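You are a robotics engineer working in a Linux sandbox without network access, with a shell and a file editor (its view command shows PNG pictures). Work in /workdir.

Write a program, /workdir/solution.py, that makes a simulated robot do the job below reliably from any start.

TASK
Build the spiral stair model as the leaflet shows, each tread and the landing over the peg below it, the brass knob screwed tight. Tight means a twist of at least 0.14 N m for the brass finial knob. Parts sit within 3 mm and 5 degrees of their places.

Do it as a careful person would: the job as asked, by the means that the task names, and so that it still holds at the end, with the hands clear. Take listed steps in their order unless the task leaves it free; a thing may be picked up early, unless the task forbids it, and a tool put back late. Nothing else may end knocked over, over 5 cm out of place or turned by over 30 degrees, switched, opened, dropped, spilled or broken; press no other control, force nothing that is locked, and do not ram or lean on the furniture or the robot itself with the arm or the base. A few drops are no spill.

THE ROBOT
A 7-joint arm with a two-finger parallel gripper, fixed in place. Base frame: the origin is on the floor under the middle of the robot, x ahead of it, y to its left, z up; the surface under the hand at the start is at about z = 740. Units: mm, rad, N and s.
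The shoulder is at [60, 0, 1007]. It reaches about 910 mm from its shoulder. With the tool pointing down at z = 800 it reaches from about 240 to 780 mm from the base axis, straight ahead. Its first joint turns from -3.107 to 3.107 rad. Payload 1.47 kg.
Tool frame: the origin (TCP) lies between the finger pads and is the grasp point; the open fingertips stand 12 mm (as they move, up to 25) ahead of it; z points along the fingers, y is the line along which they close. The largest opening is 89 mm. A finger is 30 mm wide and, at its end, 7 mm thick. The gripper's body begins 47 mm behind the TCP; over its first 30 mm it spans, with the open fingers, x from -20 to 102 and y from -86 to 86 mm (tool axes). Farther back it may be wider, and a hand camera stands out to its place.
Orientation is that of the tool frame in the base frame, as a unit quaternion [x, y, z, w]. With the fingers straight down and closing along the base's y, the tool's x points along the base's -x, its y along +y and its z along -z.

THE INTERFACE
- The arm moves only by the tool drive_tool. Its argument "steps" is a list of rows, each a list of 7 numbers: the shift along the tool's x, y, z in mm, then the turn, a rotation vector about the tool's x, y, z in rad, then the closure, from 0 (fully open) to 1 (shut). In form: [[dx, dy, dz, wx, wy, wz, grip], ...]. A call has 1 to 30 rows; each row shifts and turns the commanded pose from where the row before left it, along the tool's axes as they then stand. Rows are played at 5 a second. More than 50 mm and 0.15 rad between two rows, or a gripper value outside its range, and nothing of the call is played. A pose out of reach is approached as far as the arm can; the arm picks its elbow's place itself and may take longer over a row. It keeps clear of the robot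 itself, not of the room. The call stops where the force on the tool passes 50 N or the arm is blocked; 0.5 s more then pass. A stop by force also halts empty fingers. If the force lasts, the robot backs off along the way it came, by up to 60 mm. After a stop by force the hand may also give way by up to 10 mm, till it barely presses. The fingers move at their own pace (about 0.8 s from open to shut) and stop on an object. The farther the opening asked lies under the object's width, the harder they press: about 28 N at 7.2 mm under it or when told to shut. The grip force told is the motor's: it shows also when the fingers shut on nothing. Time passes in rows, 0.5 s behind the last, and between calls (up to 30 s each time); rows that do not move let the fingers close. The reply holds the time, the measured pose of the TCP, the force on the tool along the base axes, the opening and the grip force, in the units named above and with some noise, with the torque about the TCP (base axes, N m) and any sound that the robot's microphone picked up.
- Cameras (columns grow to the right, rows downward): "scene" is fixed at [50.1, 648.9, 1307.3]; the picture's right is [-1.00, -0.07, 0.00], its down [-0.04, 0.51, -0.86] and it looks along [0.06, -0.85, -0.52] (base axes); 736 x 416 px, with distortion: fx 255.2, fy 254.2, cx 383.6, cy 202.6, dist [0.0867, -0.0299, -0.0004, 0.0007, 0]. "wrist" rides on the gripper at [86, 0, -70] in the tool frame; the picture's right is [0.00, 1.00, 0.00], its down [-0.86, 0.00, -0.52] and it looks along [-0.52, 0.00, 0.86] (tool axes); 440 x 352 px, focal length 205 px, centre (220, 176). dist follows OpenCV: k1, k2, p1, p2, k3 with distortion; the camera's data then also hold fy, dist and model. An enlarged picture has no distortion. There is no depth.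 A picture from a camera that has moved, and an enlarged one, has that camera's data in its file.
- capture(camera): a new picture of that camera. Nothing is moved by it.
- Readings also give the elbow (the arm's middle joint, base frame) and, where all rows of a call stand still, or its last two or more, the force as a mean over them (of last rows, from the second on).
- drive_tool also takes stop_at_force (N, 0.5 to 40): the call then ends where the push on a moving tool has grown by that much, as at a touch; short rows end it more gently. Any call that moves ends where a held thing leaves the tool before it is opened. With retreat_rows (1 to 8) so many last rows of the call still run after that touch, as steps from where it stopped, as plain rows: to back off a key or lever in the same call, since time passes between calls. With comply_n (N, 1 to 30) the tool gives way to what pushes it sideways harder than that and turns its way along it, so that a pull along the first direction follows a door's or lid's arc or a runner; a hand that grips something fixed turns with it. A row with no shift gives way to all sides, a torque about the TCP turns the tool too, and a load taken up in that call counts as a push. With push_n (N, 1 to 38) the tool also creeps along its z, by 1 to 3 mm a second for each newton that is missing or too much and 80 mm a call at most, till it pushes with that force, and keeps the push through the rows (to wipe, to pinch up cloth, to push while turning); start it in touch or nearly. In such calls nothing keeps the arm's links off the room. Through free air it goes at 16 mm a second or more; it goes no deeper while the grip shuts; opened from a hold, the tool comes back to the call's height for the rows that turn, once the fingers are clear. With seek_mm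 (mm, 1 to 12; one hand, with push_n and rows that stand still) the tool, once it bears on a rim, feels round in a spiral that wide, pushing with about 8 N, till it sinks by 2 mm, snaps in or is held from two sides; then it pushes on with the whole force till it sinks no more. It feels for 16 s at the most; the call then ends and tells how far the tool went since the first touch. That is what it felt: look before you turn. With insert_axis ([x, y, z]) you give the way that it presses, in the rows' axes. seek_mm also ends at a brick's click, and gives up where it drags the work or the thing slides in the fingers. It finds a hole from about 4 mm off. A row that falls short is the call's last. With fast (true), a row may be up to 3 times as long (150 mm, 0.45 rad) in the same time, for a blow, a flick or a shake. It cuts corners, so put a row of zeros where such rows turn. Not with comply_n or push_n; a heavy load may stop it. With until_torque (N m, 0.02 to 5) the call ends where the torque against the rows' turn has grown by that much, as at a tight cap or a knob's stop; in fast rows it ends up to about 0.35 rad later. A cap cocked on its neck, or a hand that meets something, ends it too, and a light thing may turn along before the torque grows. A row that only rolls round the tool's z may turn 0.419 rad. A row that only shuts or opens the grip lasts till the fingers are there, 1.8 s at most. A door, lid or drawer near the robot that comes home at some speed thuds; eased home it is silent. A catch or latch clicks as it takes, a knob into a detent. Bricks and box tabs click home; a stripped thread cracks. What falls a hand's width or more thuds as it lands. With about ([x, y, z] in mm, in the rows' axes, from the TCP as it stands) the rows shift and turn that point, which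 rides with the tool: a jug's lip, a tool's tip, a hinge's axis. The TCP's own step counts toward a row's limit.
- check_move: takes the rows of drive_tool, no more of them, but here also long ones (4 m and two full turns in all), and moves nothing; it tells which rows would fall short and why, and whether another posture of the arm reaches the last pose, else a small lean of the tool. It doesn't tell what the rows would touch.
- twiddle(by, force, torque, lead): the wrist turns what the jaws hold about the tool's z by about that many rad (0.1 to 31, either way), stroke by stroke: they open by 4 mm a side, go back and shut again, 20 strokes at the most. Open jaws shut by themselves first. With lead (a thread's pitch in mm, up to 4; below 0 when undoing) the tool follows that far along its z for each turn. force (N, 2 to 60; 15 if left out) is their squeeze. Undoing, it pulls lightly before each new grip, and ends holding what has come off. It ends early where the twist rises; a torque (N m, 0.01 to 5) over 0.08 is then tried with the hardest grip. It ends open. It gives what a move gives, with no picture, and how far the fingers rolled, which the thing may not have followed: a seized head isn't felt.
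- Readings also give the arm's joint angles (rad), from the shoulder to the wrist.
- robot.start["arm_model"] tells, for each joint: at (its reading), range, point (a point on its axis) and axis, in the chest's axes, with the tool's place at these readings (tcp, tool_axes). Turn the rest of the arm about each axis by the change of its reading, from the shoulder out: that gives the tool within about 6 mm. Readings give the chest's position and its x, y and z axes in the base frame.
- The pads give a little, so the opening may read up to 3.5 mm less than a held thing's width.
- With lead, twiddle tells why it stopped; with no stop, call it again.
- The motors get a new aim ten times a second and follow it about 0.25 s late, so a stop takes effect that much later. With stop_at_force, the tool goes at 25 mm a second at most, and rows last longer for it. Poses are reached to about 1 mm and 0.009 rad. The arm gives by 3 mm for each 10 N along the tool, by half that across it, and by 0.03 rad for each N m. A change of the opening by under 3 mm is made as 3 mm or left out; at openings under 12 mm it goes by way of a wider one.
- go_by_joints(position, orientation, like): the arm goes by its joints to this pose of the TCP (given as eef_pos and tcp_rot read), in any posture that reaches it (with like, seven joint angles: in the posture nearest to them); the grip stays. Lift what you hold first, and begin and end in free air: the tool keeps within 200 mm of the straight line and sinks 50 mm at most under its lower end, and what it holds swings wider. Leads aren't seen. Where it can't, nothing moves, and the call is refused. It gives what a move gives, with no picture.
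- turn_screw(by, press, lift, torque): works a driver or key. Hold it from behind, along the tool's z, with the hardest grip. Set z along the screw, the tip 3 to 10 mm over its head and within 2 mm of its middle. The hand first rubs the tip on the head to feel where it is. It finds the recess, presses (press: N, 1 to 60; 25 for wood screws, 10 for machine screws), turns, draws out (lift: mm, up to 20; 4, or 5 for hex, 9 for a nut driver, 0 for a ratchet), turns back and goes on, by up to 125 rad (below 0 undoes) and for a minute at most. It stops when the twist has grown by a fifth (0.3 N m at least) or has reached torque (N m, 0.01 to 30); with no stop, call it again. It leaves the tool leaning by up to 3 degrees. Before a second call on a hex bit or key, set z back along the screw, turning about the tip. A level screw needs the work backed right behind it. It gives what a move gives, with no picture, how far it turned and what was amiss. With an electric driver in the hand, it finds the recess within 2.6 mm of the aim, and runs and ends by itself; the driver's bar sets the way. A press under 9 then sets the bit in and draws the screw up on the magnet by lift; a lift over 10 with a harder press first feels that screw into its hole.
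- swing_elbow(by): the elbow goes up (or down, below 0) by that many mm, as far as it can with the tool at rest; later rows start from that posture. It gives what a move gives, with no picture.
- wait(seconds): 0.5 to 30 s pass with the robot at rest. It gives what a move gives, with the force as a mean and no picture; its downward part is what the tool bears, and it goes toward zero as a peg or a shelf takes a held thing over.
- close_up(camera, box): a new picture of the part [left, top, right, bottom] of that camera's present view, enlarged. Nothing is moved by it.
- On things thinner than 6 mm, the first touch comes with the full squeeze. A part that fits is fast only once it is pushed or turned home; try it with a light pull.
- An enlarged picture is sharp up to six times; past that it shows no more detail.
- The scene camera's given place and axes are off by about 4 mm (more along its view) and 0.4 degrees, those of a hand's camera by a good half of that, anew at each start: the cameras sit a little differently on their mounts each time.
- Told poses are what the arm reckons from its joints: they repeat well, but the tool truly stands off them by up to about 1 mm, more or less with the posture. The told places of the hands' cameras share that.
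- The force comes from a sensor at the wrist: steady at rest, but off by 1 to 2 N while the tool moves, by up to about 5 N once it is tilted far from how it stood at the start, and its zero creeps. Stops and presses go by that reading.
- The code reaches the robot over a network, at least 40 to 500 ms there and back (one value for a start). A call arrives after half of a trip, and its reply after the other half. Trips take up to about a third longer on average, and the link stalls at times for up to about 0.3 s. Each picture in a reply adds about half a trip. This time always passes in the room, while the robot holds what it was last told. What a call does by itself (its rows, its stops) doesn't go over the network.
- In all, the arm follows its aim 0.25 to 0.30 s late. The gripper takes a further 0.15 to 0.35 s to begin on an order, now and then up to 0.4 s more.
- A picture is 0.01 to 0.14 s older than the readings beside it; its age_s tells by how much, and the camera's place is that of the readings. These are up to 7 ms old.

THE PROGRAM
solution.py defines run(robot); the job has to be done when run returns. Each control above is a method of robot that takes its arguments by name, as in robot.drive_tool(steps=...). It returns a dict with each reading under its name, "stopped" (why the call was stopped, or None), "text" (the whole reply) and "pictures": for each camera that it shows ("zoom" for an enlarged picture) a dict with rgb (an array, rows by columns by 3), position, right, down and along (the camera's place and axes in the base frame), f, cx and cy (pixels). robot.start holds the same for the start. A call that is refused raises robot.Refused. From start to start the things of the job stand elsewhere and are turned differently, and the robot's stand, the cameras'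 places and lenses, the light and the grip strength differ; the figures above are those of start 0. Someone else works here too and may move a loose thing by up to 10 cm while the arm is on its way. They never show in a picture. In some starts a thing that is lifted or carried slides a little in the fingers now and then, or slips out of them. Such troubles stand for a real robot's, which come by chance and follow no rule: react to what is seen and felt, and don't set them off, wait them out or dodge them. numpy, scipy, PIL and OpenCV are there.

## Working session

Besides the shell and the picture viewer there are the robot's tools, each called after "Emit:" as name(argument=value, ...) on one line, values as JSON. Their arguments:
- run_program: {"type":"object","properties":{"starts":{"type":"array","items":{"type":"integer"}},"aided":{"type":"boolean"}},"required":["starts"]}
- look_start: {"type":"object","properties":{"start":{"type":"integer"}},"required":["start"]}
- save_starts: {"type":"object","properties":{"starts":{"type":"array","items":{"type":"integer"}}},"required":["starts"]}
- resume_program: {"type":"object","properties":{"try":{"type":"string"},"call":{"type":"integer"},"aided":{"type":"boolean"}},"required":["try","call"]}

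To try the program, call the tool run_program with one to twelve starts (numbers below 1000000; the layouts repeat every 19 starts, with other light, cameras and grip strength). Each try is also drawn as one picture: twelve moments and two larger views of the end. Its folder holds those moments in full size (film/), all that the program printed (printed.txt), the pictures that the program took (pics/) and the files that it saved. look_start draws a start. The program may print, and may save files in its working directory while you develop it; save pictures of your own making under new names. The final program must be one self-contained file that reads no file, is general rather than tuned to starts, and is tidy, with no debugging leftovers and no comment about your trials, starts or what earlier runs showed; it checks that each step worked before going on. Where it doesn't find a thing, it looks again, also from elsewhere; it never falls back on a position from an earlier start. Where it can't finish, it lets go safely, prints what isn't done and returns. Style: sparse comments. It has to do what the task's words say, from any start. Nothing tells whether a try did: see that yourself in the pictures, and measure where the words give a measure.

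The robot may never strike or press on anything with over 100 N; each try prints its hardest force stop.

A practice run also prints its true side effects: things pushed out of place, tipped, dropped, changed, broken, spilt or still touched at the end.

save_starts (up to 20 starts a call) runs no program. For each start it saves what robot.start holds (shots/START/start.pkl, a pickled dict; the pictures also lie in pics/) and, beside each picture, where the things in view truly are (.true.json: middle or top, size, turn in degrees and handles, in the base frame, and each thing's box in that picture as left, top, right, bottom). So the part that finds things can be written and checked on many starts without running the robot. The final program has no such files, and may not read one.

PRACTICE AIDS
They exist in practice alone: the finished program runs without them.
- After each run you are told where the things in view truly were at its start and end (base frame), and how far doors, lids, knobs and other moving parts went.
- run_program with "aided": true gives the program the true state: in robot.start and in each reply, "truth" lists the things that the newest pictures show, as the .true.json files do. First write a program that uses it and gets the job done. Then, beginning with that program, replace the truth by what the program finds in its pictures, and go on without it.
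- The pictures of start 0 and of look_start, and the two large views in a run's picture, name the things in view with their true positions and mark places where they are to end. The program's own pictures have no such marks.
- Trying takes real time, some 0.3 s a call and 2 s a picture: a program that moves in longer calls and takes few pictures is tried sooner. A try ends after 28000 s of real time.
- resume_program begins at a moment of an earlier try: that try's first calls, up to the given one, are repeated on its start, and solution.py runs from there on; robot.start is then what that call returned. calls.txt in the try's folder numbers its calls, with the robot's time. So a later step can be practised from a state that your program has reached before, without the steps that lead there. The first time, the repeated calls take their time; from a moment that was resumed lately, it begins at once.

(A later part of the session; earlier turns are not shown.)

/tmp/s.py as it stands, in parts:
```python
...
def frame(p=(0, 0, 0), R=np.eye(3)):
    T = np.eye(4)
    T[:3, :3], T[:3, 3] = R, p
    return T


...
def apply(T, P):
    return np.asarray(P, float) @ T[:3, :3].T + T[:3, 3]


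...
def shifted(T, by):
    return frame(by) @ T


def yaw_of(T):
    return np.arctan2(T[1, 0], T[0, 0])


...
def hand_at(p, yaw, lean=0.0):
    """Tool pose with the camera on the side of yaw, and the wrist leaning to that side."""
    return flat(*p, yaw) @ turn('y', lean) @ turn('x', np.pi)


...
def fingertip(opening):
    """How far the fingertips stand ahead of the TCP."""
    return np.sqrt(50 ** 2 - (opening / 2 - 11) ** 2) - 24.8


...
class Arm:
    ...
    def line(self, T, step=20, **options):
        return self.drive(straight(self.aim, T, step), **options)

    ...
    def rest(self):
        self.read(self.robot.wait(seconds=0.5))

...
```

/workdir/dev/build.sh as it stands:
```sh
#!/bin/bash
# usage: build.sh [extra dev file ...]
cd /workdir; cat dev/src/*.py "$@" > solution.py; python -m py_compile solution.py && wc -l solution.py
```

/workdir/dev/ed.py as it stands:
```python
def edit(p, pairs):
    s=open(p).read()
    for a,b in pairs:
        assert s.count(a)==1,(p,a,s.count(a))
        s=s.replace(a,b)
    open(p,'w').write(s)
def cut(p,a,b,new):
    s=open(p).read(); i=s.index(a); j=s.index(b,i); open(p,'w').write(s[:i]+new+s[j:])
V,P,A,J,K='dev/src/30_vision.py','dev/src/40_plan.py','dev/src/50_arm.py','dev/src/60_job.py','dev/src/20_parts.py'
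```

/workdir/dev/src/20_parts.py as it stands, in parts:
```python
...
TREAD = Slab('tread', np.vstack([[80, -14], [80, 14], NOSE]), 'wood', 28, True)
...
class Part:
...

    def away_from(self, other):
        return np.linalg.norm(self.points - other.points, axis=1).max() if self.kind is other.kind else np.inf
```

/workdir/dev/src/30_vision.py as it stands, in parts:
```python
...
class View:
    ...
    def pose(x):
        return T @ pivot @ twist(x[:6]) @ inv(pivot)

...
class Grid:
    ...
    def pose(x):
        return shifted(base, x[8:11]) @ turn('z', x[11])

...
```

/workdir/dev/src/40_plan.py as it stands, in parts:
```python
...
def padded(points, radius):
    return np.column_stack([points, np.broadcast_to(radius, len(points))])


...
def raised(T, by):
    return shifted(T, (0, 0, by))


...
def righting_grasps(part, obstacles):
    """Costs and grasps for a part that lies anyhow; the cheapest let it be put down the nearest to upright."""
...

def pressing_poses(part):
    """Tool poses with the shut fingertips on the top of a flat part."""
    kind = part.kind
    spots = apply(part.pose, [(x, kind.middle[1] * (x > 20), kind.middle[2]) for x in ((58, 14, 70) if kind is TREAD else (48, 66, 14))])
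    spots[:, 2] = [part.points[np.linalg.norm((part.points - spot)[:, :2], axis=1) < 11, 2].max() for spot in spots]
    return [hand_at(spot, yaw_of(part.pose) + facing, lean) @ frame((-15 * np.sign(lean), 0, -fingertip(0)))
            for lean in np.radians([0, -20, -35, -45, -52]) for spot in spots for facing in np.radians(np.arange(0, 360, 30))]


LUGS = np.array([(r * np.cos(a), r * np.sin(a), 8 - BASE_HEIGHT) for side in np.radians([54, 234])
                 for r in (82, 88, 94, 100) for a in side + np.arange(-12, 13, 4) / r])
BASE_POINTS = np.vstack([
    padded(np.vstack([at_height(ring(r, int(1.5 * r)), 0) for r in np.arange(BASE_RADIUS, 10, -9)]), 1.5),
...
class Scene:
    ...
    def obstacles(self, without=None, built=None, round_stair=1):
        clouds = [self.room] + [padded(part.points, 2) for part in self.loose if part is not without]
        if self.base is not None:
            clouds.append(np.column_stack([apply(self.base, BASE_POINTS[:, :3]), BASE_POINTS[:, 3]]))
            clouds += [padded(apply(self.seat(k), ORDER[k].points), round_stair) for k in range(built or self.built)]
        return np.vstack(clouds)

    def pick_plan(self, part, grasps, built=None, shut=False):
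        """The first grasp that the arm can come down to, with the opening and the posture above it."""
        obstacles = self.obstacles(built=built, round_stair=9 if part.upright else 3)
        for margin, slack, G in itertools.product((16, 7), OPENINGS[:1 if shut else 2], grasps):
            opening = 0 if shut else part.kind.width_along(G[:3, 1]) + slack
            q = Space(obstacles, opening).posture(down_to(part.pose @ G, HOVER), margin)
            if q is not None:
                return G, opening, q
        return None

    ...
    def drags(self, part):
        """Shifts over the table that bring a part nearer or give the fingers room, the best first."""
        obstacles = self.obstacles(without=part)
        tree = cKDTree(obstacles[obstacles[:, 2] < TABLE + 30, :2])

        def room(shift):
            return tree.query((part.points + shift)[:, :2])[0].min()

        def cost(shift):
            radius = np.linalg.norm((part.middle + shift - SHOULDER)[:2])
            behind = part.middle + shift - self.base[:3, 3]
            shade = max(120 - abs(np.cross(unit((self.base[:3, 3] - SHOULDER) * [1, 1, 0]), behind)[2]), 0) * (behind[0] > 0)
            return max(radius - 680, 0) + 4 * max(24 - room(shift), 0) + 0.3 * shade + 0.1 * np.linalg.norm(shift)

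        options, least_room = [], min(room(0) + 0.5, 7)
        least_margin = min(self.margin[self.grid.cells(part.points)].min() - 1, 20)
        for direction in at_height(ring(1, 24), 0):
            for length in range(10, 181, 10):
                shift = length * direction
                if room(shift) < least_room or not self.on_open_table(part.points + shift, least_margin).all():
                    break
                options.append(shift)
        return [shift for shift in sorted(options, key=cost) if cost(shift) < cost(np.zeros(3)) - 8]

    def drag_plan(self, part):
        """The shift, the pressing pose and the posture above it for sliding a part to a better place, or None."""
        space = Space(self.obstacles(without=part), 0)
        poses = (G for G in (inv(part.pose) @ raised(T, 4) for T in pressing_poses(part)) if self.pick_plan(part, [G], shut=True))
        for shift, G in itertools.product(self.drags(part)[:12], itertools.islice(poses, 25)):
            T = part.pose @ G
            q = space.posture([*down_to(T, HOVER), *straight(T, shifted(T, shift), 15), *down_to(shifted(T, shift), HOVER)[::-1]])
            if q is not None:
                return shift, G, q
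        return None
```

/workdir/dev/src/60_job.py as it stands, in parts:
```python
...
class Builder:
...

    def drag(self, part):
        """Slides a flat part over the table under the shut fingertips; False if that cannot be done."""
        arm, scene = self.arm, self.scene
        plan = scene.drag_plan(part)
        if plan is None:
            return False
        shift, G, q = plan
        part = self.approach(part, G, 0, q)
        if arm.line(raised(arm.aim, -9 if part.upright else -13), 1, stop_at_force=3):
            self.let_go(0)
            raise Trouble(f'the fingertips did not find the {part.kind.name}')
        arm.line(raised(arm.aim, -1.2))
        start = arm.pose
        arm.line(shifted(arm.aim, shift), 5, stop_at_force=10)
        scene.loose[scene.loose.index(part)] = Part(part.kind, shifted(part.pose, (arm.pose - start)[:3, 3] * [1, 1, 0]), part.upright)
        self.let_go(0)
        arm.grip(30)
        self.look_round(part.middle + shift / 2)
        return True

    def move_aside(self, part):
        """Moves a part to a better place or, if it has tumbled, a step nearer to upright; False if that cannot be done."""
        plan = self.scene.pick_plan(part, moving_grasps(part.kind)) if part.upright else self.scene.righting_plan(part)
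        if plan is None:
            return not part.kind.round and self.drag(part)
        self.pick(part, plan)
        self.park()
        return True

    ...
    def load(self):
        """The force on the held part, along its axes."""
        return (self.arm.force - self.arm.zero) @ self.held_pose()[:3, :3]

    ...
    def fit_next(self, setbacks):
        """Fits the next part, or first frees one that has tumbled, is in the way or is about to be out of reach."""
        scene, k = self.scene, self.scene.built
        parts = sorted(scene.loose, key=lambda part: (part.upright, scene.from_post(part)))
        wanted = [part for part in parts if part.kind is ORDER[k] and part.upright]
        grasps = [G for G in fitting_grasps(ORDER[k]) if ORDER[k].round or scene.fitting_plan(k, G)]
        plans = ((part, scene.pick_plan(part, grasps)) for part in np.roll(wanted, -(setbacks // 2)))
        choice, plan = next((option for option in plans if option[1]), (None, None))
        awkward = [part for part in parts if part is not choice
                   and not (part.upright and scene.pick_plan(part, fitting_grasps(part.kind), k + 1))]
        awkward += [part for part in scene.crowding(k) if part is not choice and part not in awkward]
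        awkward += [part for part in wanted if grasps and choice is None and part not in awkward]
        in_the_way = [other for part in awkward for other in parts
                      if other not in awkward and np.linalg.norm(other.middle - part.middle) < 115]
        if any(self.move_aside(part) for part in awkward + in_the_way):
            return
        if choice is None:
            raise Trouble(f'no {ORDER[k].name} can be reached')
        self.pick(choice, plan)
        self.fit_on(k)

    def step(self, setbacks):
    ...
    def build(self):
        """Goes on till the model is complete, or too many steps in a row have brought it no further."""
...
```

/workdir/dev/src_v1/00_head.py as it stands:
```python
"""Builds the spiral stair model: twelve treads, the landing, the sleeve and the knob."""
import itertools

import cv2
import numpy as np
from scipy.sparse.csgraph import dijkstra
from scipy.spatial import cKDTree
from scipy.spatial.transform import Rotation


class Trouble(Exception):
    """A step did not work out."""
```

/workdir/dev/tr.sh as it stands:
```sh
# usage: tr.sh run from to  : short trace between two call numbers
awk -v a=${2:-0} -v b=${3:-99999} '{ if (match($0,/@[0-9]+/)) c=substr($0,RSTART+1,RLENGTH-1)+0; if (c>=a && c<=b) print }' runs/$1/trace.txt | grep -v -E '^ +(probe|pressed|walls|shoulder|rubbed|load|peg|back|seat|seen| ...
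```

```bash
cd /workdir; python - <<'E'
import sys; sys.path.insert(0,'dev')
from ed import *
edit(J,[('''        start = arm.pose
        arm.line(shifted(arm.aim, shift), 5, stop_at_force=10)
''','''        start, pressing = arm.pose, arm.force[2]
        print('    drag', shift, arm.force, arm.pose[:3, 2], arm.pose[2, 3])
        for _ in range(6):
            arrived = arm.line(shifted(arm.aim, (shift - (arm.pose - start)[:3, 3]) * [1, 1, 0]), 5, stop_at_force=10)
            arm.rest()
            print('    dragged', arrived, (arm.pose - start)[:3, 3], arm.force)
            if arrived or arm.force[2] < pressing + 2:
                break
            arm.line(raised(arm.aim, 0.3 * (arm.force[2] - pressing)))
''')])
E
cat > dev/res.sh <<'E'
# usage: res.sh RUN [extra files] : builds a resuming dev program
r=$1; shift; printf "\nRESUME='$r'\nNO_DROPS=True\n" > /tmp/resume.py; bash dev/build.sh dev/log.py /tmp/resume.py "$@"
E
cat > /tmp/one.py <<'E'

def _run(robot):
    b = Builder(robot)
    for _ in range(4): b.step(0)
E
bash dev/res.sh 035_start2 /tmp/one.py; grep "^step" runs/035_start2/trace.txt | head -12 | tr '\n' ';'; grep -n -c . runs/035_start2/calls.txt; python - <<'E'
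import pickle
d=pickle.load(open('/workdir/runs/035_start2/out.pkl','rb')); print([(s['call'],s['time']) for s in d['states'][:12]])
E
cat > dev/at.py <<'E'
import pickle,sys
r,c=sys.argv[1],int(sys.argv[2])
d=pickle.load(open(f'/workdir/runs/{r}/out.pkl','rb')); s=max((s for s in d['states'] if s['call']<=c),key=lambda s:s['call'])
L=[l.split() for l in open(f'/workdir/runs/{r}/calls.txt')]
print(s['call'],s['time'],[l for l in L if l[0].isdigit() and abs(float(l[1])-s['time'])<0.06])
E
python dev/at.py 035_start2 155
```

```text
2058 solution.py
step @0 built 0 loose 0;step @37 built 0 loose 15;step @51 built 0 loose 15;step @67 built 0 loose 15;step @76 built 0 loose 14;step @115 built 1 loose 14;step @127 built 1 loose 13;step @151 built 1 loose 13;step @174 built 1 loose 13;step @197 built 1 loose 13;step @220 built 1 loose 13;step @244 built 1 loose 13;820
[(0, 0), (37, 54.2), (51, 77.2), (67, 107.8), (76, 124.5), (115, 188.9), (127, 209.3), (151, 256.5), (174, 306.3), (197, 357.0), (220, 408.1), (244, 460.5)]
151 256.5 [['149', '256.5', 's', 'drive_tool']]
```

Emit:
resume_program(try="035_start2", call=149, aided=true)

```text
start 2: the program ran to its end; ended at 535 s after 162 calls; force stops 0; side effects: none; picture: runs/036_start2/film.png
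truly, at the start (base frame, mm): stair tread middle [408.0, 82.0, 751.0], turned -11.0 degrees; stair tread middle [384.0, -38.0, 751.0], turned -89.0 degrees; stair tread middle [363.0, 402.0, 751.0], turned -147.0 degrees; stair tread middle [521.0, -184.0, 751.0], turned 47.0 degrees; stair tread middle [537.0, 325.0, 751.0], turned -75.0 degrees; stair tread middle [555.0, -48.0, 751.0], turned 119.0 degrees; stair tread middle [722.0, 126.0, 751.0], turned -42.0 degrees; stair tread middle [616.0, -286.0, 751.0], turned -137.0 degrees; stair tread middle [688.0, 305.0, 751.0], turned -167.0 degrees; stair tread middle [467.0, 174.0, 751.0], turned 26.0 degrees; stair tread middle [584.0, 485.0, 751.0], turned -59.0 degrees; stair tread middle [741.0, -191.0, 751.0], turned 136.0 degrees; stair landing middle [742.0, -14.0, 747.0], turned 64.0 degrees; newel sleeve middle [789.0, 198.0, 754.0], turned -88.0 degrees; brass finial knob middle [348.0, 307.0, 750.0], turned 3.0 degrees
truly, at the end (base frame, mm): stair tread middle [583.0, 175.0, 824.0], turned 130.0 degrees; stair tread middle [384.0, -38.0, 751.0], turned -89.0 degrees; stair tread middle [363.0, 402.0, 751.0], turned -147.0 degrees; stair tread middle [521.0, -184.0, 751.0], turned 47.0 degrees; stair tread middle [609.0, 183.0, 795.0], turned 83.0 degrees; stair tread middle [595.0, 182.0, 809.0], turned 107.0 degrees; stair tread middle [827.0, 276.0, 748.0], turned -75.0 degrees; stair tread middle [616.0, -286.0, 751.0], turned -137.0 degrees; stair tread middle [622.0, 178.0, 780.0], turned 59.0 degrees; stair tread middle [631.0, 169.0, 765.0], turned 35.0 degrees; stair tread middle [584.0, 485.0, 751.0], turned -59.0 degrees; stair tread middle [741.0, -191.0, 751.0], turned 136.0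 degrees; stair landing middle [742.0, -14.0, 747.0], turned 64.0 degrees; newel sleeve middle [651.0, -31.0, 754.0], turned -75.0 degrees; brass finial knob middle [348.0, 307.0, 750.0], turned 3.0 degrees; leaflet middle [956.0, 354.0, 873.0], turned -88.0 degrees
built 5 
5 yaw -1.1 -1.1 -1.1 -1.1 -2.1 maxpos 1.7
```

```bash
cd /workdir; r=$(ls -t runs | head -1); echo $r; bash dev/tr.sh $r
```

```text
036_start2
resumed at 151 256.5 256.5
> pick tread[687. 306.]/-167 (T[68.9  0.  29.2],44,) @152
> fit_on 1 @158
> pick tread[535. 326.]/-75 (T[68.9  0.  29.2],44,) @189
> fit_on 2 @198
  hold change [ 1.15  0.25 -9.04] rot [ 0.33 -6.4  -0.14] w=28.1
> pick tread[553. -47.]/119 (T[68.9  0.  29.2],44,) @234
> fit_on 3 @242
> pick tread[405.  82.]/-11 (T[68.9  0.  29.2],44,) @273
> fit_on 4 @282
```

```bash
cd /workdir; python - <<'E'
import sys; sys.path.insert(0,'dev')
from ed import *
cut(J,"        start, pressing = arm.pose","        scene.loose[scene.loose.index",'''        start = arm.pose
        arm.line(shifted(arm.aim, shift), 5, stop_at_force=10)
''')
edit(J,[("other.middle - part.middle) < 115]","other.middle - part.middle) < 115 + 15 * setbacks]"),
("Part(part.kind, shifted(part.pose, (arm.pose - start)[:3, 3] * [1, 1, 0]), part.upright)","part.shifted((arm.pose - start)[:3, 3] * [1, 1, 0])")])
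edit(K,[("    def away_from","    def shifted(self, by):\n        return Part(self.kind, shifted(self.pose, by), sure=self.upright)\n\n    def away_from")])
cut(P,"def pressing_poses","LUGS =",'''def pressing_poses(part):
    """Tool poses with the shut fingertips on the top of a flat part or, if it has tumbled, hooked over its ridge."""
    kind, spots = part.kind, []
    for x in (58, 14, 70) if kind is TREAD else (48, 66, 14):
        corners = apply(part.pose, list(itertools.product([x], (-14, kind.width - 14 if x > 20 else 14), (0, kind.height))))
        spots.append(corners[corners[:, 2] > corners[:, 2].max() - 1.5].mean(0))
    return [hand_at(spot, yaw_of(part.pose) + facing, lean) @ frame((-15 * np.sign(lean), 0, hook * abs(lean) - fingertip(0)))
            for hook in ([0] if part.upright else [9, 0]) for lean in np.radians([0, -20, -35, -45, -52])
            for spot in spots for facing in np.radians(np.arange(0, 360, 30))]


''')
edit(P,[("+ 0.3 * shade +","+ 0.8 * shade +"),
("def pick_plan(self, part, grasps, built=None, shut=False):","def pick_plan(self, part, grasps, built=None, shut=False, without=None):"),
("self.obstacles(built=built, round_stair=9 if","self.obstacles(without, built, round_stair=9 if"),
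("        for shift, G in itertools.product(self.drags(part)[:12], itertools.islice(poses, 25)):\n",
"""        shifts = self.drags(part)
        if not part.upright:
            grasps = [G for _, G in righting_grasps(part, padded(part.points, 2))[:30:3]]
            shifts = [shift for shift in shifts[:48:4] if self.pick_plan(part.shifted(shift), grasps, without=part)][:6] + shifts
        for shift, G in itertools.product(shifts[:12], itertools.islice(poses, 25)):
""")])
E
cat > /tmp/one.py <<'E'

def _run(robot):
    b = Builder(robot)
    for _ in range(4): b.step(1)
E
bash dev/res.sh 035_start2 /tmp/one.py
```

```text
2060 solution.py
```

Emit:
resume_program(try="035_start2", call=149, aided=true)

```text
start 2: the program ran to its end; ended at 537 s after 141 calls; force stops 0; side effects: none; picture: runs/037_start2/film.png
truly, at the start (base frame, mm): stair tread middle [408.0, 82.0, 751.0], turned -11.0 degrees; stair tread middle [384.0, -38.0, 751.0], turned -89.0 degrees; stair tread middle [363.0, 402.0, 751.0], turned -147.0 degrees; stair tread middle [521.0, -184.0, 751.0], turned 47.0 degrees; stair tread middle [537.0, 325.0, 751.0], turned -75.0 degrees; stair tread middle [555.0, -48.0, 751.0], turned 119.0 degrees; stair tread middle [722.0, 126.0, 751.0], turned -42.0 degrees; stair tread middle [616.0, -286.0, 751.0], turned -137.0 degrees; stair tread middle [688.0, 305.0, 751.0], turned -167.0 degrees; stair tread middle [467.0, 174.0, 751.0], turned 26.0 degrees; stair tread middle [584.0, 485.0, 751.0], turned -59.0 degrees; stair tread middle [741.0, -191.0, 751.0], turned 136.0 degrees; stair landing middle [742.0, -14.0, 747.0], turned 64.0 degrees; newel sleeve middle [789.0, 198.0, 754.0], turned -88.0 degrees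; brass finial knob middle [348.0, 307.0, 750.0], turned 3.0 degrees
truly, at the end (base frame, mm): stair tread middle [408.0, 82.0, 751.0], turned -11.0 degrees; stair tread middle [384.0, -38.0, 751.0], turned -89.0 degrees; stair tread middle [363.0, 402.0, 751.0], turned -147.0 degrees; stair tread middle [521.0, -184.0, 751.0], turned 47.0 degrees; stair tread middle [609.0, 183.0, 794.0], turned 83.0 degrees; stair tread middle [555.0, -48.0, 751.0], turned 119.0 degrees; stair tread middle [741.0, 114.0, 753.0], turned -80.0 degrees; stair tread middle [616.0, -286.0, 751.0], turned -137.0 degrees; stair tread middle [622.0, 178.0, 780.0], turned 59.0 degrees; stair tread middle [632.0, 169.0, 765.0], turned 35.0 degrees; stair tread middle [584.0, 485.0, 751.0], turned -59.0 degrees; stair tread middle [741.0, -191.0, 751.0], turned 136.0 degrees; stair landing middle [742.0, -14.0, 747.0], turned 64.0 degrees; newel sleeve middle [651.0, -31.0, 754.0], turned -75.0 degrees; brass finial knob middle [348.0, 307.0, 750.0], turned 3.0 degrees; leaflet middle [956.0, 354.0, 873.0], turned -88.0 degrees
built 3 
3 yaw -1.1 -1.1 -1.1 maxpos 1.8
```

```bash
cd /workdir; r=$(ls -t runs | head -1); echo $r; bash dev/tr.sh $r
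```

```text
037_start2
resumed at 151 256.5 256.5
> examine tread [828. 277. 752.] @153
  found n4 (array([825.6, 276.7, 747.8]), 160) true [([827.0, 276.0, 748.0], 161)]
> drag tread[827. 277.]/-75/t160 @163
> examine tread [830. 275. 752.] @177
  found n4 (array([828.1, 270.5, 752.6]), 130) true [([829.0, 269.0, 753.0], 130)]
> drag tread[825. 270.]/-78/t130 @187
> examine tread [736. 116. 755.] @200
  found n4 (array([739.8, 115.7, 753.2]), 130) true [([741.0, 114.0, 753.0], 130)]
> drag tread[737. 115.]/-80/t130 @213
< drag False
> pick tread[686. 310.]/-167 (T[68.9  0.  29.2],44,) @213
> fit_on 1 @219
  hold change [-8.5   0.12  0.17] rot [ 0.06  0.14 -0.22] w=28.1
> drag tread[737. 115.]/-80/t130 @254
< drag False
> pick tread[534. 324.]/-75 (T[68.9  0.  29.2],44,) @254
> fit_on 2 @261
```

```bash
cd /workdir; python - <<'E'
import sys; sys.path.insert(0,'dev')
from ed import *
edit(P,[("def drag_plan(self, part):\n        \"\"\"The shift, the pressing pose and the posture above it for sliding a part to a better place, or None.\"\"\"",
"def drag_plan(self, part, urgent):\n        \"\"\"The shift, the pressing pose and the posture above it for sliding a part to a better place, or None.\"\"\""),
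("without=part)][:6] + shifts\n","without=part)][:6] + shifts * urgent\n"),("range(10, 181, 10)","range(10, 241, 10)"),
("        for shift, G in itertools.product(shifts[:12], itertools.islice(poses, 25)):","        for shift, G in itertools.product(shifts[:12], itertools.islice(poses, 25 * bool(shifts))):")])
edit(J,[("def drag(self, part):","def drag(self, part, urgent):"),("scene.drag_plan(part)","scene.drag_plan(part, urgent)"),("def move_aside(self, part):","def move_aside(self, part, urgent):"),
("self.drag(part)\n","self.drag(part, urgent)\n"),("self.move_aside(part) for","self.move_aside(part, choice is None) for")])
E
cat > /tmp/one.py <<'E'

def _run(robot):
    b = Builder(robot)
    for _ in range(6): b.step(1)
E
bash dev/res.sh 035_start2 /tmp/one.py
```

```text
2060 solution.py
```

Emit:
resume_program(try="035_start2", call=149, aided=true)

```text
start 2: the program ran to its end; ended at 710 s after 259 calls; force stops 0; side effects: none; picture: runs/038_start2/film.png
truly, at the start (base frame, mm): stair tread middle [408.0, 82.0, 751.0], turned -11.0 degrees; stair tread middle [384.0, -38.0, 751.0], turned -89.0 degrees; stair tread middle [363.0, 402.0, 751.0], turned -147.0 degrees; stair tread middle [521.0, -184.0, 751.0], turned 47.0 degrees; stair tread middle [537.0, 325.0, 751.0], turned -75.0 degrees; stair tread middle [555.0, -48.0, 751.0], turned 119.0 degrees; stair tread middle [722.0, 126.0, 751.0], turned -42.0 degrees; stair tread middle [616.0, -286.0, 751.0], turned -137.0 degrees; stair tread middle [688.0, 305.0, 751.0], turned -167.0 degrees; stair tread middle [467.0, 174.0, 751.0], turned 26.0 degrees; stair tread middle [584.0, 485.0, 751.0], turned -59.0 degrees; stair tread middle [741.0, -191.0, 751.0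], turned 136.0 degrees; stair landing middle [742.0, -14.0, 747.0], turned 64.0 degrees; newel sleeve middle [789.0, 198.0, 754.0], turned -88.0 degrees; brass finial knob middle [348.0, 307.0, 750.0], turned 3.0 degrees
truly, at the end (base frame, mm): stair tread middle [584.0, 175.0, 824.0], turned 130.0 degrees; stair tread middle [575.0, 165.0, 839.0], turned 154.0 degrees; stair tread middle [363.0, 402.0, 751.0], turned -147.0 degrees; stair tread middle [521.0, -184.0, 751.0], turned 47.0 degrees; stair tread middle [609.0, 183.0, 794.0], turned 83.0 degrees; stair tread middle [596.0, 182.0, 809.0], turned 107.0 degrees; stair tread middle [827.0, 276.0, 748.0], turned -75.0 degrees; stair tread middle [616.0, -286.0, 751.0], turned -137.0 degrees; stair tread middle [622.0, 178.0, 780.0], turned 58.0 degrees; stair tread middle [632.0, 169.0, 765.0], turned 35.0 degrees; stair tread middle [572.0, 151.0, 854.0], turned 177.0 degrees; stair tread middle [741.0, -191.0, 751.0], turned 136.0 degrees; stair landing middle [742.0, -14.0, 747.0], turned 64.0 degrees; newel sleeve middle [651.0, -31.0, 754.0], turned -75.0 degrees; brass finial knob middle [348.0, 307.0, 750.0], turned 3.0 degrees
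built 7 
7 yaw -1.1 -2.1 -1.1 -1.1 -2.1 -2.1 -3.1 maxpos 2.3
```

```bash
cd /workdir; r=$(ls -t runs | head -1); echo $r; bash dev/tr.sh $r
```

```text
038_start2
resumed at 151 256.5 256.5
> examine tread [828. 277. 752.] @153
  found n4 (array([825.8, 276.8, 747.8]), 160) true [([827.0, 276.0, 748.0], 161)]
> drag tread[827. 277.]/-75/t160 False @163
< drag False
> pick tread[687. 306.]/-167 (T[68.9  0.  29.2],44,) @163
> fit_on 1 @169
> drag tread[827. 277.]/-75/t160 False @201
< drag False
> pick tread[535. 326.]/-75 (T[68.9  0.  29.2],44,) @201
> fit_on 2 @210
> drag tread[827. 277.]/-75/t160 False @242
< drag False
> pick tread[553. -47.]/119 (T[68.9  0.  29.2],44,) @242
> fit_on 3 @251
> drag tread[827. 277.]/-75/t160 False @283
< drag False
> pick tread[405.  82.]/-11 (T[68.9  0.  29.2],44,) @283
> fit_on 4 @292
  hold change [ 0.54  0.26 -3.44] rot [ 0.24 -2.48 -0.22] w=28.1
> drag tread[827. 277.]/-75/t160 False @328
< drag False
> pick tread[384. -38.]/-88 (T[68.9  0.  29.2],44,) @328
> fit_on 5 @335
> drag tread[827. 277.]/-75/t160 False @365
< drag False
> pick tread[581. 485.]/-59 (T[68.9  0.  29.2],44,) @365
> fit_on 6 @372
```

```bash
cd /workdir && ls dev dev/src runs | head -100 && wc -l dev/src/* && cp -r dev/src dev/src_v2 2>/dev/null; ls dev/src_v2
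```

```text
dev:
anyposes.pkl
at.py
base.py
bases.pkl
build.sh
ctx.sh
drift.py
ed.py
exp1.py
exp2.py
exp3.py
exp4.py
exp5.py
exp6.py
exp7.py
exp8.py
exp9.py
inj.py
kin.py
lib.py
log.py
m.py
maps.py
mock.py
mockall.sh
mont.py
res.sh
show.sh
src
src_v1
stats.py
t_any.py
t_arm.py
t_c2.py
t_c3.py
t_c4.py
t_c5.py
t_cal.py
t_col.py
t_det.py
t_drop.py
t_hold.py
t_hold2.py
t_hold3.py
t_kin.py
t_knob.py
t_knob2.py
t_log.py
t_mask.py
t_plan.py
t_plan2.py
t_post.py
t_right.py
t_seen.py
t_sur.py
t_sv.py
t_x.py
t_y.py
tr.sh

dev/src:
00_head.py
10_kin.py
15_frames.py
20_parts.py
25_body.py
30_vision.py
40_plan.py
50_arm.py
60_job.py

runs:
002_start1
003_start2
004_start2
005_start2
006_start2
007_start5
008_start5
009_start5
010_start5
011_start5
012_start0
012_start1
012_start10
012_start11
012_start12
012_start2
012_start3
012_start4
012_start6
012_start7
012_start8
012_start9
013_start13
013_start14
013_start15
013_start16
013_start17
   16 dev/src/00_head.py
   67 dev/src/10_kin.py
   59 dev/src/15_frames.py
  192 dev/src/20_parts.py
   63 dev/src/25_body.py
  416 dev/src/30_vision.py
  429 dev/src/40_plan.py
   64 dev/src/50_arm.py
  609 dev/src/60_job.py
 1915 total
00_head.py
10_kin.py
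15_frames.py
20_parts.py
25_body.py
30_vision.py
40_plan.py
50_arm.py
60_job.py
```

```bash
cd /workdir && cat dev/src/00_head.py dev/src/10_kin.py dev/src/15_frames.py dev/src/20_parts.py dev/src/25_body.py
```

```text
"""Builds the spiral stair model: twelve treads, the landing, the sleeve and the knob."""
import copy
import itertools

import cv2
import numpy as np
from scipy.ndimage import gaussian_filter
from scipy.sparse.csgraph import dijkstra
from scipy.spatial import cKDTree
from scipy.spatial.transform import Rotation


class Trouble(Exception):
    """A step did not work out."""


SHOULDER = np.array([60.0, 0.0, 1007.0])
UPPER, UPPER_OFF, FORE, FORE_OFF, WRIST_OFF, HAND = 293.0, 52.5, 342.5, 77.5, 76.0, 246.8
Q_MIN = np.array([-3.054, -2.024, -3.054, -0.052, -3.054, -1.658, -3.054])
Q_MAX = np.array([3.054, 2.059, 3.054, 3.159, 3.054, 3.106, 3.054])


def dot(a, b):
    return (a * b).sum(-1)


def unit(a):
    return a / np.maximum(np.linalg.norm(a, axis=-1, keepdims=True), 1e-9)


def spin(v, axis, angle):
    """Turns v about an axis that is square to it."""
    return v * np.cos(angle)[..., None] + np.cross(axis, v) * np.sin(angle)[..., None]


def angle_about(a, b, axis):
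    return np.arctan2(dot(np.cross(a, b), axis), dot(a, b))


def forward(q):
    """Frames (origin, axes) of the forearm, the wrist link and the tool."""
    q = np.moveaxis(np.asarray(q, float), -1, 0)
    up = np.array([0.0, 0.0, 1.0])
    a2 = spin(np.array([0.0, 1.0, 0.0]), up, q[0])
    a3 = spin(up, a2, q[1])
    a4 = spin(a2, a3, q[2])
    elbow = SHOULDER + UPPER * a3 + UPPER_OFF * np.cross(a4, a3)
    a5 = spin(a3, a4, q[3])
    wrist = elbow + FORE * a5 - FORE_OFF * np.cross(a4, a5)
    a6 = spin(a4, a5, q[4])
    z = spin(a5, a6, q[5])
    out = np.cross(z, a6)
    x = spin(out, z, q[6])
    return ((wrist, np.stack([np.cross(a6, a5), a6, a5], -1)),
            (wrist, np.stack([-out, a6, z], -1)),
            (wrist + WRIST_OFF * out + HAND * z, np.stack([x, np.cross(z, x), z], -1)))


def inverse(p, R, q7):
    """All postures for a tool pose, four for each angle of the last joint; NaN where there is none."""
    q7 = np.asarray(q7, float)[:, None, None]
    sign6, sign2 = np.array([1.0, -1.0])[:, None], np.array([1.0, -1.0])
    z = R[:, 2]
    out = spin(R[:, 0], z, -q7)
    a6 = np.cross(out, z)
    wrist = p - HAND * z - WRIST_OFF * out
    d = np.linalg.norm(wrist - SHOULDER, axis=-1)
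    line = unit(wrist - SHOULDER)
    l1, l2 = np.hypot(UPPER, UPPER_OFF), np.hypot(FORE, FORE_OFF)
    with np.errstate(invalid='ignore'):
        at_wrist = np.arccos((d * d + l2 * l2 - l1 * l1) / (2 * d * l2)) + np.arctan2(FORE_OFF, FORE)
        at_shoulder = np.arccos((d * d + l1 * l1 - l2 * l2) / (2 * d * l1)) + np.arctan2(UPPER_OFF, UPPER)
        a, b = dot(out, line), dot(z, line)
        q6 = np.arctan2(a, b) + sign6 * np.arccos(np.cos(at_wrist) / np.hypot(a, b))
    q6 = (q6 + np.pi) % (2 * np.pi) - np.pi
    a5 = spin(z, a6, -q6)
    a4 = unit(np.cross(line, a5))
    a3 = spin(line, a4, -at_shoulder)
    q1 = np.arctan2(sign2 * a3[..., 1], sign2 * a3[..., 0])
    q2 = sign2 * np.arccos(np.clip(a3[..., 2], -1, 1))
    q3 = angle_about(np.stack([-np.sin(q1), np.cos(q1), 0 * q1], -1), a4, a3)
    q = np.broadcast_arrays(q1, q2, q3, at_wrist + at_shoulder, angle_about(a4, a6, a5), q6, q7)
    return np.stack(q, -1).reshape(-1, 7)


X, Y, Z = np.eye(3)


def frame(p=(0, 0, 0), R=np.eye(3)):
    T = np.eye(4)
    T[:3, :3], T[:3, 3] = R, p
    return T


def turn(axis, angle):
    return frame(R=Rotation.from_euler(axis, angle).as_matrix())


def flat(x, y, z, yaw):
    return frame((x, y, z)) @ turn('z', yaw)


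def onto(a, b):
    """The least turn that takes direction a to b."""
    return frame(R=Rotation.align_vectors([b], [a])[0].as_matrix())


def twist(v):
    return frame(v[:3], Rotation.from_rotvec(v[3:]).as_matrix())


def apply(T, P):
    return np.asarray(P, float) @ T[:3, :3].T + T[:3, 3]


def inv(T):
    return frame(-T[:3, :3].T @ T[:3, 3], T[:3, :3].T)


def shifted(T, by):
    return frame(by) @ T


def yaw_of(T):
    return np.arctan2(T[1, 0], T[0, 0])


def tilt_of(T):
    return np.arccos(np.clip(T[2, 2], -1, 1))


def wrap(a):
    return (a + np.pi) % (2 * np.pi) - np.pi


def rotvec(T):
    return Rotation.from_matrix(T[:3, :3]).as_rotvec()


def hand_at(p, yaw, lean=0.0):
    """Tool pose with the camera on the side of yaw, and the wrist leaning to that side."""
    return flat(*p, yaw) @ turn('y', lean) @ turn('x', np.pi)


# ---- The kit (mm). A part's frame lies at the bottom of its post hole, with x along the part.

TABLE = 740.0
BASE_RADIUS, BASE_HEIGHT = 78.0, 14.0
POST_RADIUS, POST_HEIGHT = 4.0, 233.0
HOLE_RADIUS, PEG_HEIGHT = 4.5, 7.0
STEP_ANGLE = np.radians(24)
PEG = 34 * np.array([np.cos(STEP_ANGLE / 2), np.sin(STEP_ANGLE / 2)])
SOCKET = PEG * [1, -1]
THREAD_PITCH, TIGHT = 1.25, 0.14
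MARK = np.array([[16.0, -14], [74, -14], [74, 14], [16, 14]])
STRIP = np.array([[42, -11.5], [77, -11.5], [77, -8.5], [42, -8.5]])


def ring(radius, n):
    a = np.arange(n) * 2 * np.pi / n
    return radius * np.stack([np.cos(a), np.sin(a)], 1)


def at_height(xy, z):
    return np.column_stack([xy, np.full(len(xy), float(z))])


def cylinder(radius, low, high):
    return np.vstack([at_height(ring(radius, 24), z) for z in (low, high)])


def polygon_edges(corners, z, dark_outside=True, spacing=2.0):
    """Edge samples as rows of point, tangent and the direction to the darker side."""
    rows = []
    for a, b in zip(corners, np.roll(corners, -1, 0)):
        n = max(1, round(np.linalg.norm(b - a) / spacing))
        t = unit(b - a)
        d = np.array([t[1], -t[0]]) * (1 if dark_outside else -1)
        rows += [[*(a + (b - a) * (k + 0.5) / n), z, *t, 0, *d, 0] for k in range(n)]
    return np.array(rows)


def circle_edges(centre, radius, z, dark_outside=True, n=20):
    out = at_height(ring(1, n), 0)
    return np.hstack([[*centre, z] + radius * out, np.cross([0, 0, 1], out), out if dark_outside else -out])


def outline_edges(view, T, vertices, dark_outside):
    """Edge samples along the silhouette of a convex body."""
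    uv = view.project(apply(T, vertices)).astype(np.float32)
    hull = vertices[cv2.convexHull(uv, returnPoints=False)[:, 0]]
    rows = []
    for a, b in zip(hull, np.roll(hull, -1, 0)):
        n = max(1, round(np.linalg.norm(b - a) / 1.5))
        rows += [[*(a + (b - a) * (k + 0.5) / n), *unit(b - a)] for k in range(n)]
    rows = np.array(rows)
    out = unit(rows[:, :3] - vertices.mean(0))
    return np.hstack([rows, out if dark_outside else -out])


def points_within(outline, spacing):
    grid = itertools.product(*(np.arange(low + spacing / 2, high, spacing) for low, high in zip(outline.min(0), outline.max(0))))
    return np.array([p for p in grid if cv2.pointPolygonTest(outline.astype(np.float32), p, False) > 0])


class Kind:
    def __init__(self, name, outline, height, colour, width):
        self.name, self.outline, self.height, self.colour, self.width = name, outline, height, colour, width
        self.vertices = np.vstack([at_height(outline, 0), at_height(outline, height)])
        rim = polygon_edges(outline, 0, spacing=5)[:, :2]
        face = np.vstack([outline, rim, points_within(outline, 9)])
        self.points = np.vstack([at_height(face, height), at_height(rim[::2], height / 2), at_height(face, 0)])
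        self.middle = (self.vertices.min(0) + self.vertices.max(0)) / 2
        self.half = np.ptp(self.vertices, axis=0) / 2
        self.grip_height = 8.0 if height > 25 else 2.2

    def width_along(self, closing):
        return self.height if abs(closing[2]) > 0.7 else self.width

    def bearing(self, closing):
        """Points on the middle plane between the faces that the pads can press when they close along that axis."""
        return at_height(points_within(self.outline, 2), self.height / 2) if abs(closing[2]) > 0.7 else self.flank()

    def face_seen(self, eye):
        """The height of the flat face that an eye in the part's frame looks onto, or None."""
        rise = unit(eye - self.middle)[2]
        return None if abs(rise) < 0.25 else self.height * (rise > 0)


class Slab(Kind):
    round = False

    def __init__(self, name, outline, colour, width, pegged):
        super().__init__(name, outline, 15.0, colour, width)
        self.rim, self.foot = polygon_edges(outline, 15), polygon_edges(outline, 0)
        self.marks = {z: np.vstack([circle_edges((0, 0), HOLE_RADIUS, z, False), circle_edges(SOCKET, 3.1, z, False, 16)])
                      for z in (0, 15)}
        if pegged:
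            self.marks[15] = np.vstack([self.marks[15], polygon_edges(STRIP, 15, False, 1.5)])
            self.points = np.vstack([self.points, at_height(PEG + ring(2.5, 4), 15 + PEG_HEIGHT)])

    def edges(self, view, T):
        if is_upright(T):
            return [(np.vstack([self.rim, self.marks[15]]), view.red)]
        eye = apply(inv(T), view.eye)
        facing, face = dot(self.foot[:, 6:], eye - self.foot[:, :3]) > 25, self.face_seen(eye)
        sides = np.vstack([self.rim[facing | (eye[2] > 15)], self.foot[facing | (eye[2] < 0)]])
        return [(sides, view.level)] + ([] if face is None else [(self.marks[face], view.red)])

    def flank(self):
        return np.array(list(itertools.product(np.arange(self.outline[2, 0] + 1, 80, 2), [self.middle[1]], np.arange(1.5, 15, 2))))

    def closings(self, up):
        return [Y, -Y, Z, -Z]

    def stances(self, closing):
        """Ways to stand, as the regrasps then still needed, the axis that points up and the degrees it may be off."""
        return [(0, Z, 40), (1, -X, 0), (2, -Z, 0), (2, Y, 0), (2, -Y, 0)]


class Round(Kind):
    round = True

    def flank(self):
        return np.arange(0.5, 27.5 if self.height > 25 else 15, 0.5)[:, None] * Z

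    def closings(self, up):
        return at_height(ring(1, 12), 0) if abs(up[2]) > 0.97 else [unit(np.cross(Z, up)), unit(np.cross(up, Z)), Z, -Z]

    def stances(self, closing):
        across = ring(1, 8) if abs(closing[2]) > 0.7 else [(closing[1], -closing[0]), (-closing[1], closing[0])]
        return [(0, Z, 20), *((1, up, 10 * (abs(closing[2]) < 0.7)) for up in unit(at_height(across, 0))), (2, -Z, 0)]


class Sleeve(Round):
    def edges(self, view, T):
        eye = apply(inv(T), view.eye)
        edges, face = [(outline_edges(view, T, self.vertices, False), view.green)], self.face_seen(eye)
        if face is not None:
            rim = circle_edges((0, 0), 10, face, n=32)
            edges.append((np.vstack([circle_edges((0, 0), HOLE_RADIUS, face, False), rim[rim[:, 6:] @ eye > 30]]), 2 * view.red))
        return edges


class Knob(Round):
    def edges(self, view, T):
        body = np.vstack([at_height(self.outline, 0), at_height(self.outline, 15), at_height(ring(11.4, 12), 19), [0, 0, 21]])
        edges = [(outline_edges(view, T, body, True), view.gold if T[2, 3] < TABLE + 45 else view.level)]
        if self.face_seen(apply(inv(T), view.eye)) == 0:
            edges.append((circle_edges((0, 0), HOLE_RADIUS, 0, False), 2 * view.red))
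        return edges


POST_TIP = np.vstack([at_height(ring(radius, 24), POST_HEIGHT - down) for radius, down in ((3, 0), (4, 1.5), (4, 12))])
NOSE = ring(14, 16)[4:13]
TREAD = Slab('tread', np.vstack([[80, -14], [80, 14], NOSE]), 'wood', 28, True)
LANDING = Slab('landing', np.vstack([[80, -14], [80, 40], [22, 40], NOSE[1:]]), 'white', 54, False)
SLEEVE = Sleeve('sleeve', ring(10, 32), 28.0, 'black', 20)
KNOB = Knob('knob', ring(13.46, 12), 21.0, 'brass', 26)
ORDER = [TREAD] * 12 + [LANDING, SLEEVE, KNOB]
# The overhanging stack rolls forward round the post as it grows and is clamped, so each part is set back by that much.
SET_BACK = np.radians(np.interp(range(len(ORDER)), (1, 4, 7.5, 12), (0, 1.9, 3.4, 1.4)))


def is_upright(T):
    return tilt_of(T) < 1e-3 and abs(T[2, 3] - TABLE) < 0.05


def settled(kind, T):
    """The pose T, made exact if it is about upright on the table."""
    if kind is SLEEVE and T[2, 2] < 0:
        T = T @ frame((0, 0, kind.height)) @ turn('x', np.pi)
    middle = apply(T, kind.middle)
    if tilt_of(T) > (0.2 if kind.round else 0.05) or abs(middle[2] - kind.middle[2] - TABLE) > 3.5:
        return T
    return flat(*middle[:2], TABLE, 0 if kind.round else yaw_of(T)) @ frame(-kind.middle * [1, 1, 0])


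class Part:
    def __init__(self, kind, pose, sure=True):
        self.kind, self.pose, self.sure, self.upright = kind, pose, sure, is_upright(pose)
        self.middle, self.points = apply(pose, kind.middle), apply(pose, kind.points)
        self.hull = self.middle + 1.1 * (self.points - self.middle)

    @property
    def width(self):
        """The width between the pads, for a part whose pose is given in the tool's frame."""
        return self.kind.width_along(self.pose[1, :3])

    def shifted(self, by):
        return Part(self.kind, shifted(self.pose, by), sure=self.upright)

    def away_from(self, other):
        return np.linalg.norm(self.points - other.points, axis=1).max() if self.kind is other.kind else np.inf


# ---- The robot's shape, as rounded boxes: rows of centre, half size and rounding.

OPEN = 89.0
CAMERA = frame((85.75, 0, -70.95), np.array([[0, 1, 0], [-0.8558, 0, -0.5173], [-0.5173, 0, 0.8558]]).T)


def fingertip(opening):
    """How far the fingertips stand ahead of the TCP."""
    return np.sqrt(50 ** 2 - (opening / 2 - 11) ** 2) - 24.8


def box(x, y, z):
    spans = np.array([x, y, z], float)
    return [*spans.mean(1), *np.abs(spans[:, 1] - spans[:, 0]) / 2, 0]


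def balls(a, b, n):
    return [[*s[:3], 0, 0, 0, s[3]] for s in np.linspace(a, b, n)]


def finger_boxes(opening):
    y, t = opening / 2, fingertip(opening)
    side = [((-15, 15), (y, y + 7), (t - 15, t)), ((-16, 16), (y, y + 14), (t - 45, t - 15)),
            ((-14, 14), (y, y + 22), (t - 55, t - 32)), ((-12, 12), (y + 5, y + 37), (t - 75, t - 47)),
            ((-10, 10), (y + 10, min(y + 52, 87)), (t - 100, t - 62))]
    return np.array([box(xs, s * np.array(ys), zs) for xs, ys, zs in side for s in (1, -1)])


HAND_BOXES = np.array([box((-27, 29), (-52, 52), (-85, -45)), box((-36, 37), (-50, 50), (-150, -85)),
                       box((-30, 30), (-58, 58), (-176, -150)), box((-58, -25), (-20, 20), (-120, -79)),
                       box((72, 113), (-17, 17), (-102, -55)), box((35, 85), (-7, 7), (-126, -85))])
FOREARM_BOXES = np.array(balls((0, -25, 0, 42), (0, -58, 0, 44), 2) + balls((0, -66, -35, 40), (0, -68, -100, 38), 3)
                         + balls((0, -55, -135, 40), (0, -10, -185, 44), 3) + balls((0, 0, -215, 46), (0, 0, -340, 55), 5)
                         + balls((0, -22, -40, 37), (0, -8, -150, 38), 5))
WRIST_BOXES = np.array(balls((0, 5, 0, 42), (-76, 0, 0, 45), 4) + balls((-76, 0, 25, 42), (-76, 0, 85, 39), 4)
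                       + [[-40, 0, 28, 0, 0, 0, 36]])


def hand_boxes(opening):
    return np.vstack([HAND_BOXES, finger_boxes(opening)])


def box_corners(b):
    return b[:3] + b[3:6] * np.array(list(itertools.product((-1, 1), repeat=3)))


def gap(origins, axes, boxes, obstacles, far=30.0):
    """Distance, at each pose, from the boxes to the table and the obstacles (rows of point and radius)."""
    up = axes[:, 2]
    bottoms = origins[:, 2:] + up @ boxes[:, :3].T - np.abs(up) @ boxes[:, 3:6].T - boxes[:, 6]
    least = np.minimum(bottoms.min(1) - TABLE, far)
    size = boxes[:, 3:6] + boxes[:, 6:] + far + 20
    low, high = (boxes[:, :3] - size).min(0), (boxes[:, :3] + size).max(0)
    centres, extents = origins + axes @ ((low + high) / 2), np.abs(axes) @ ((high - low) / 2)
    near = obstacles[((obstacles[:, :3] > (centres - extents).min(0)) & (obstacles[:, :3] < (centres + extents).max(0))).all(1)]
    local = (near[:, :3] - origins[:, None]) @ axes
    pose, point = np.nonzero(((local > low) & (local < high)).all(-1))
    out = np.abs(local[pose, point].astype(np.float32)[:, None] - boxes[:, :3].astype(np.float32)) - boxes[:, 3:6].astype(np.float32)
    distance = np.sqrt(dot(np.maximum(out, 0), out)) + np.minimum(out.max(-1), 0) - boxes[:, 6]
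    np.minimum.at(least, pose, distance.min(1) - near[point, 3])
    return least
```

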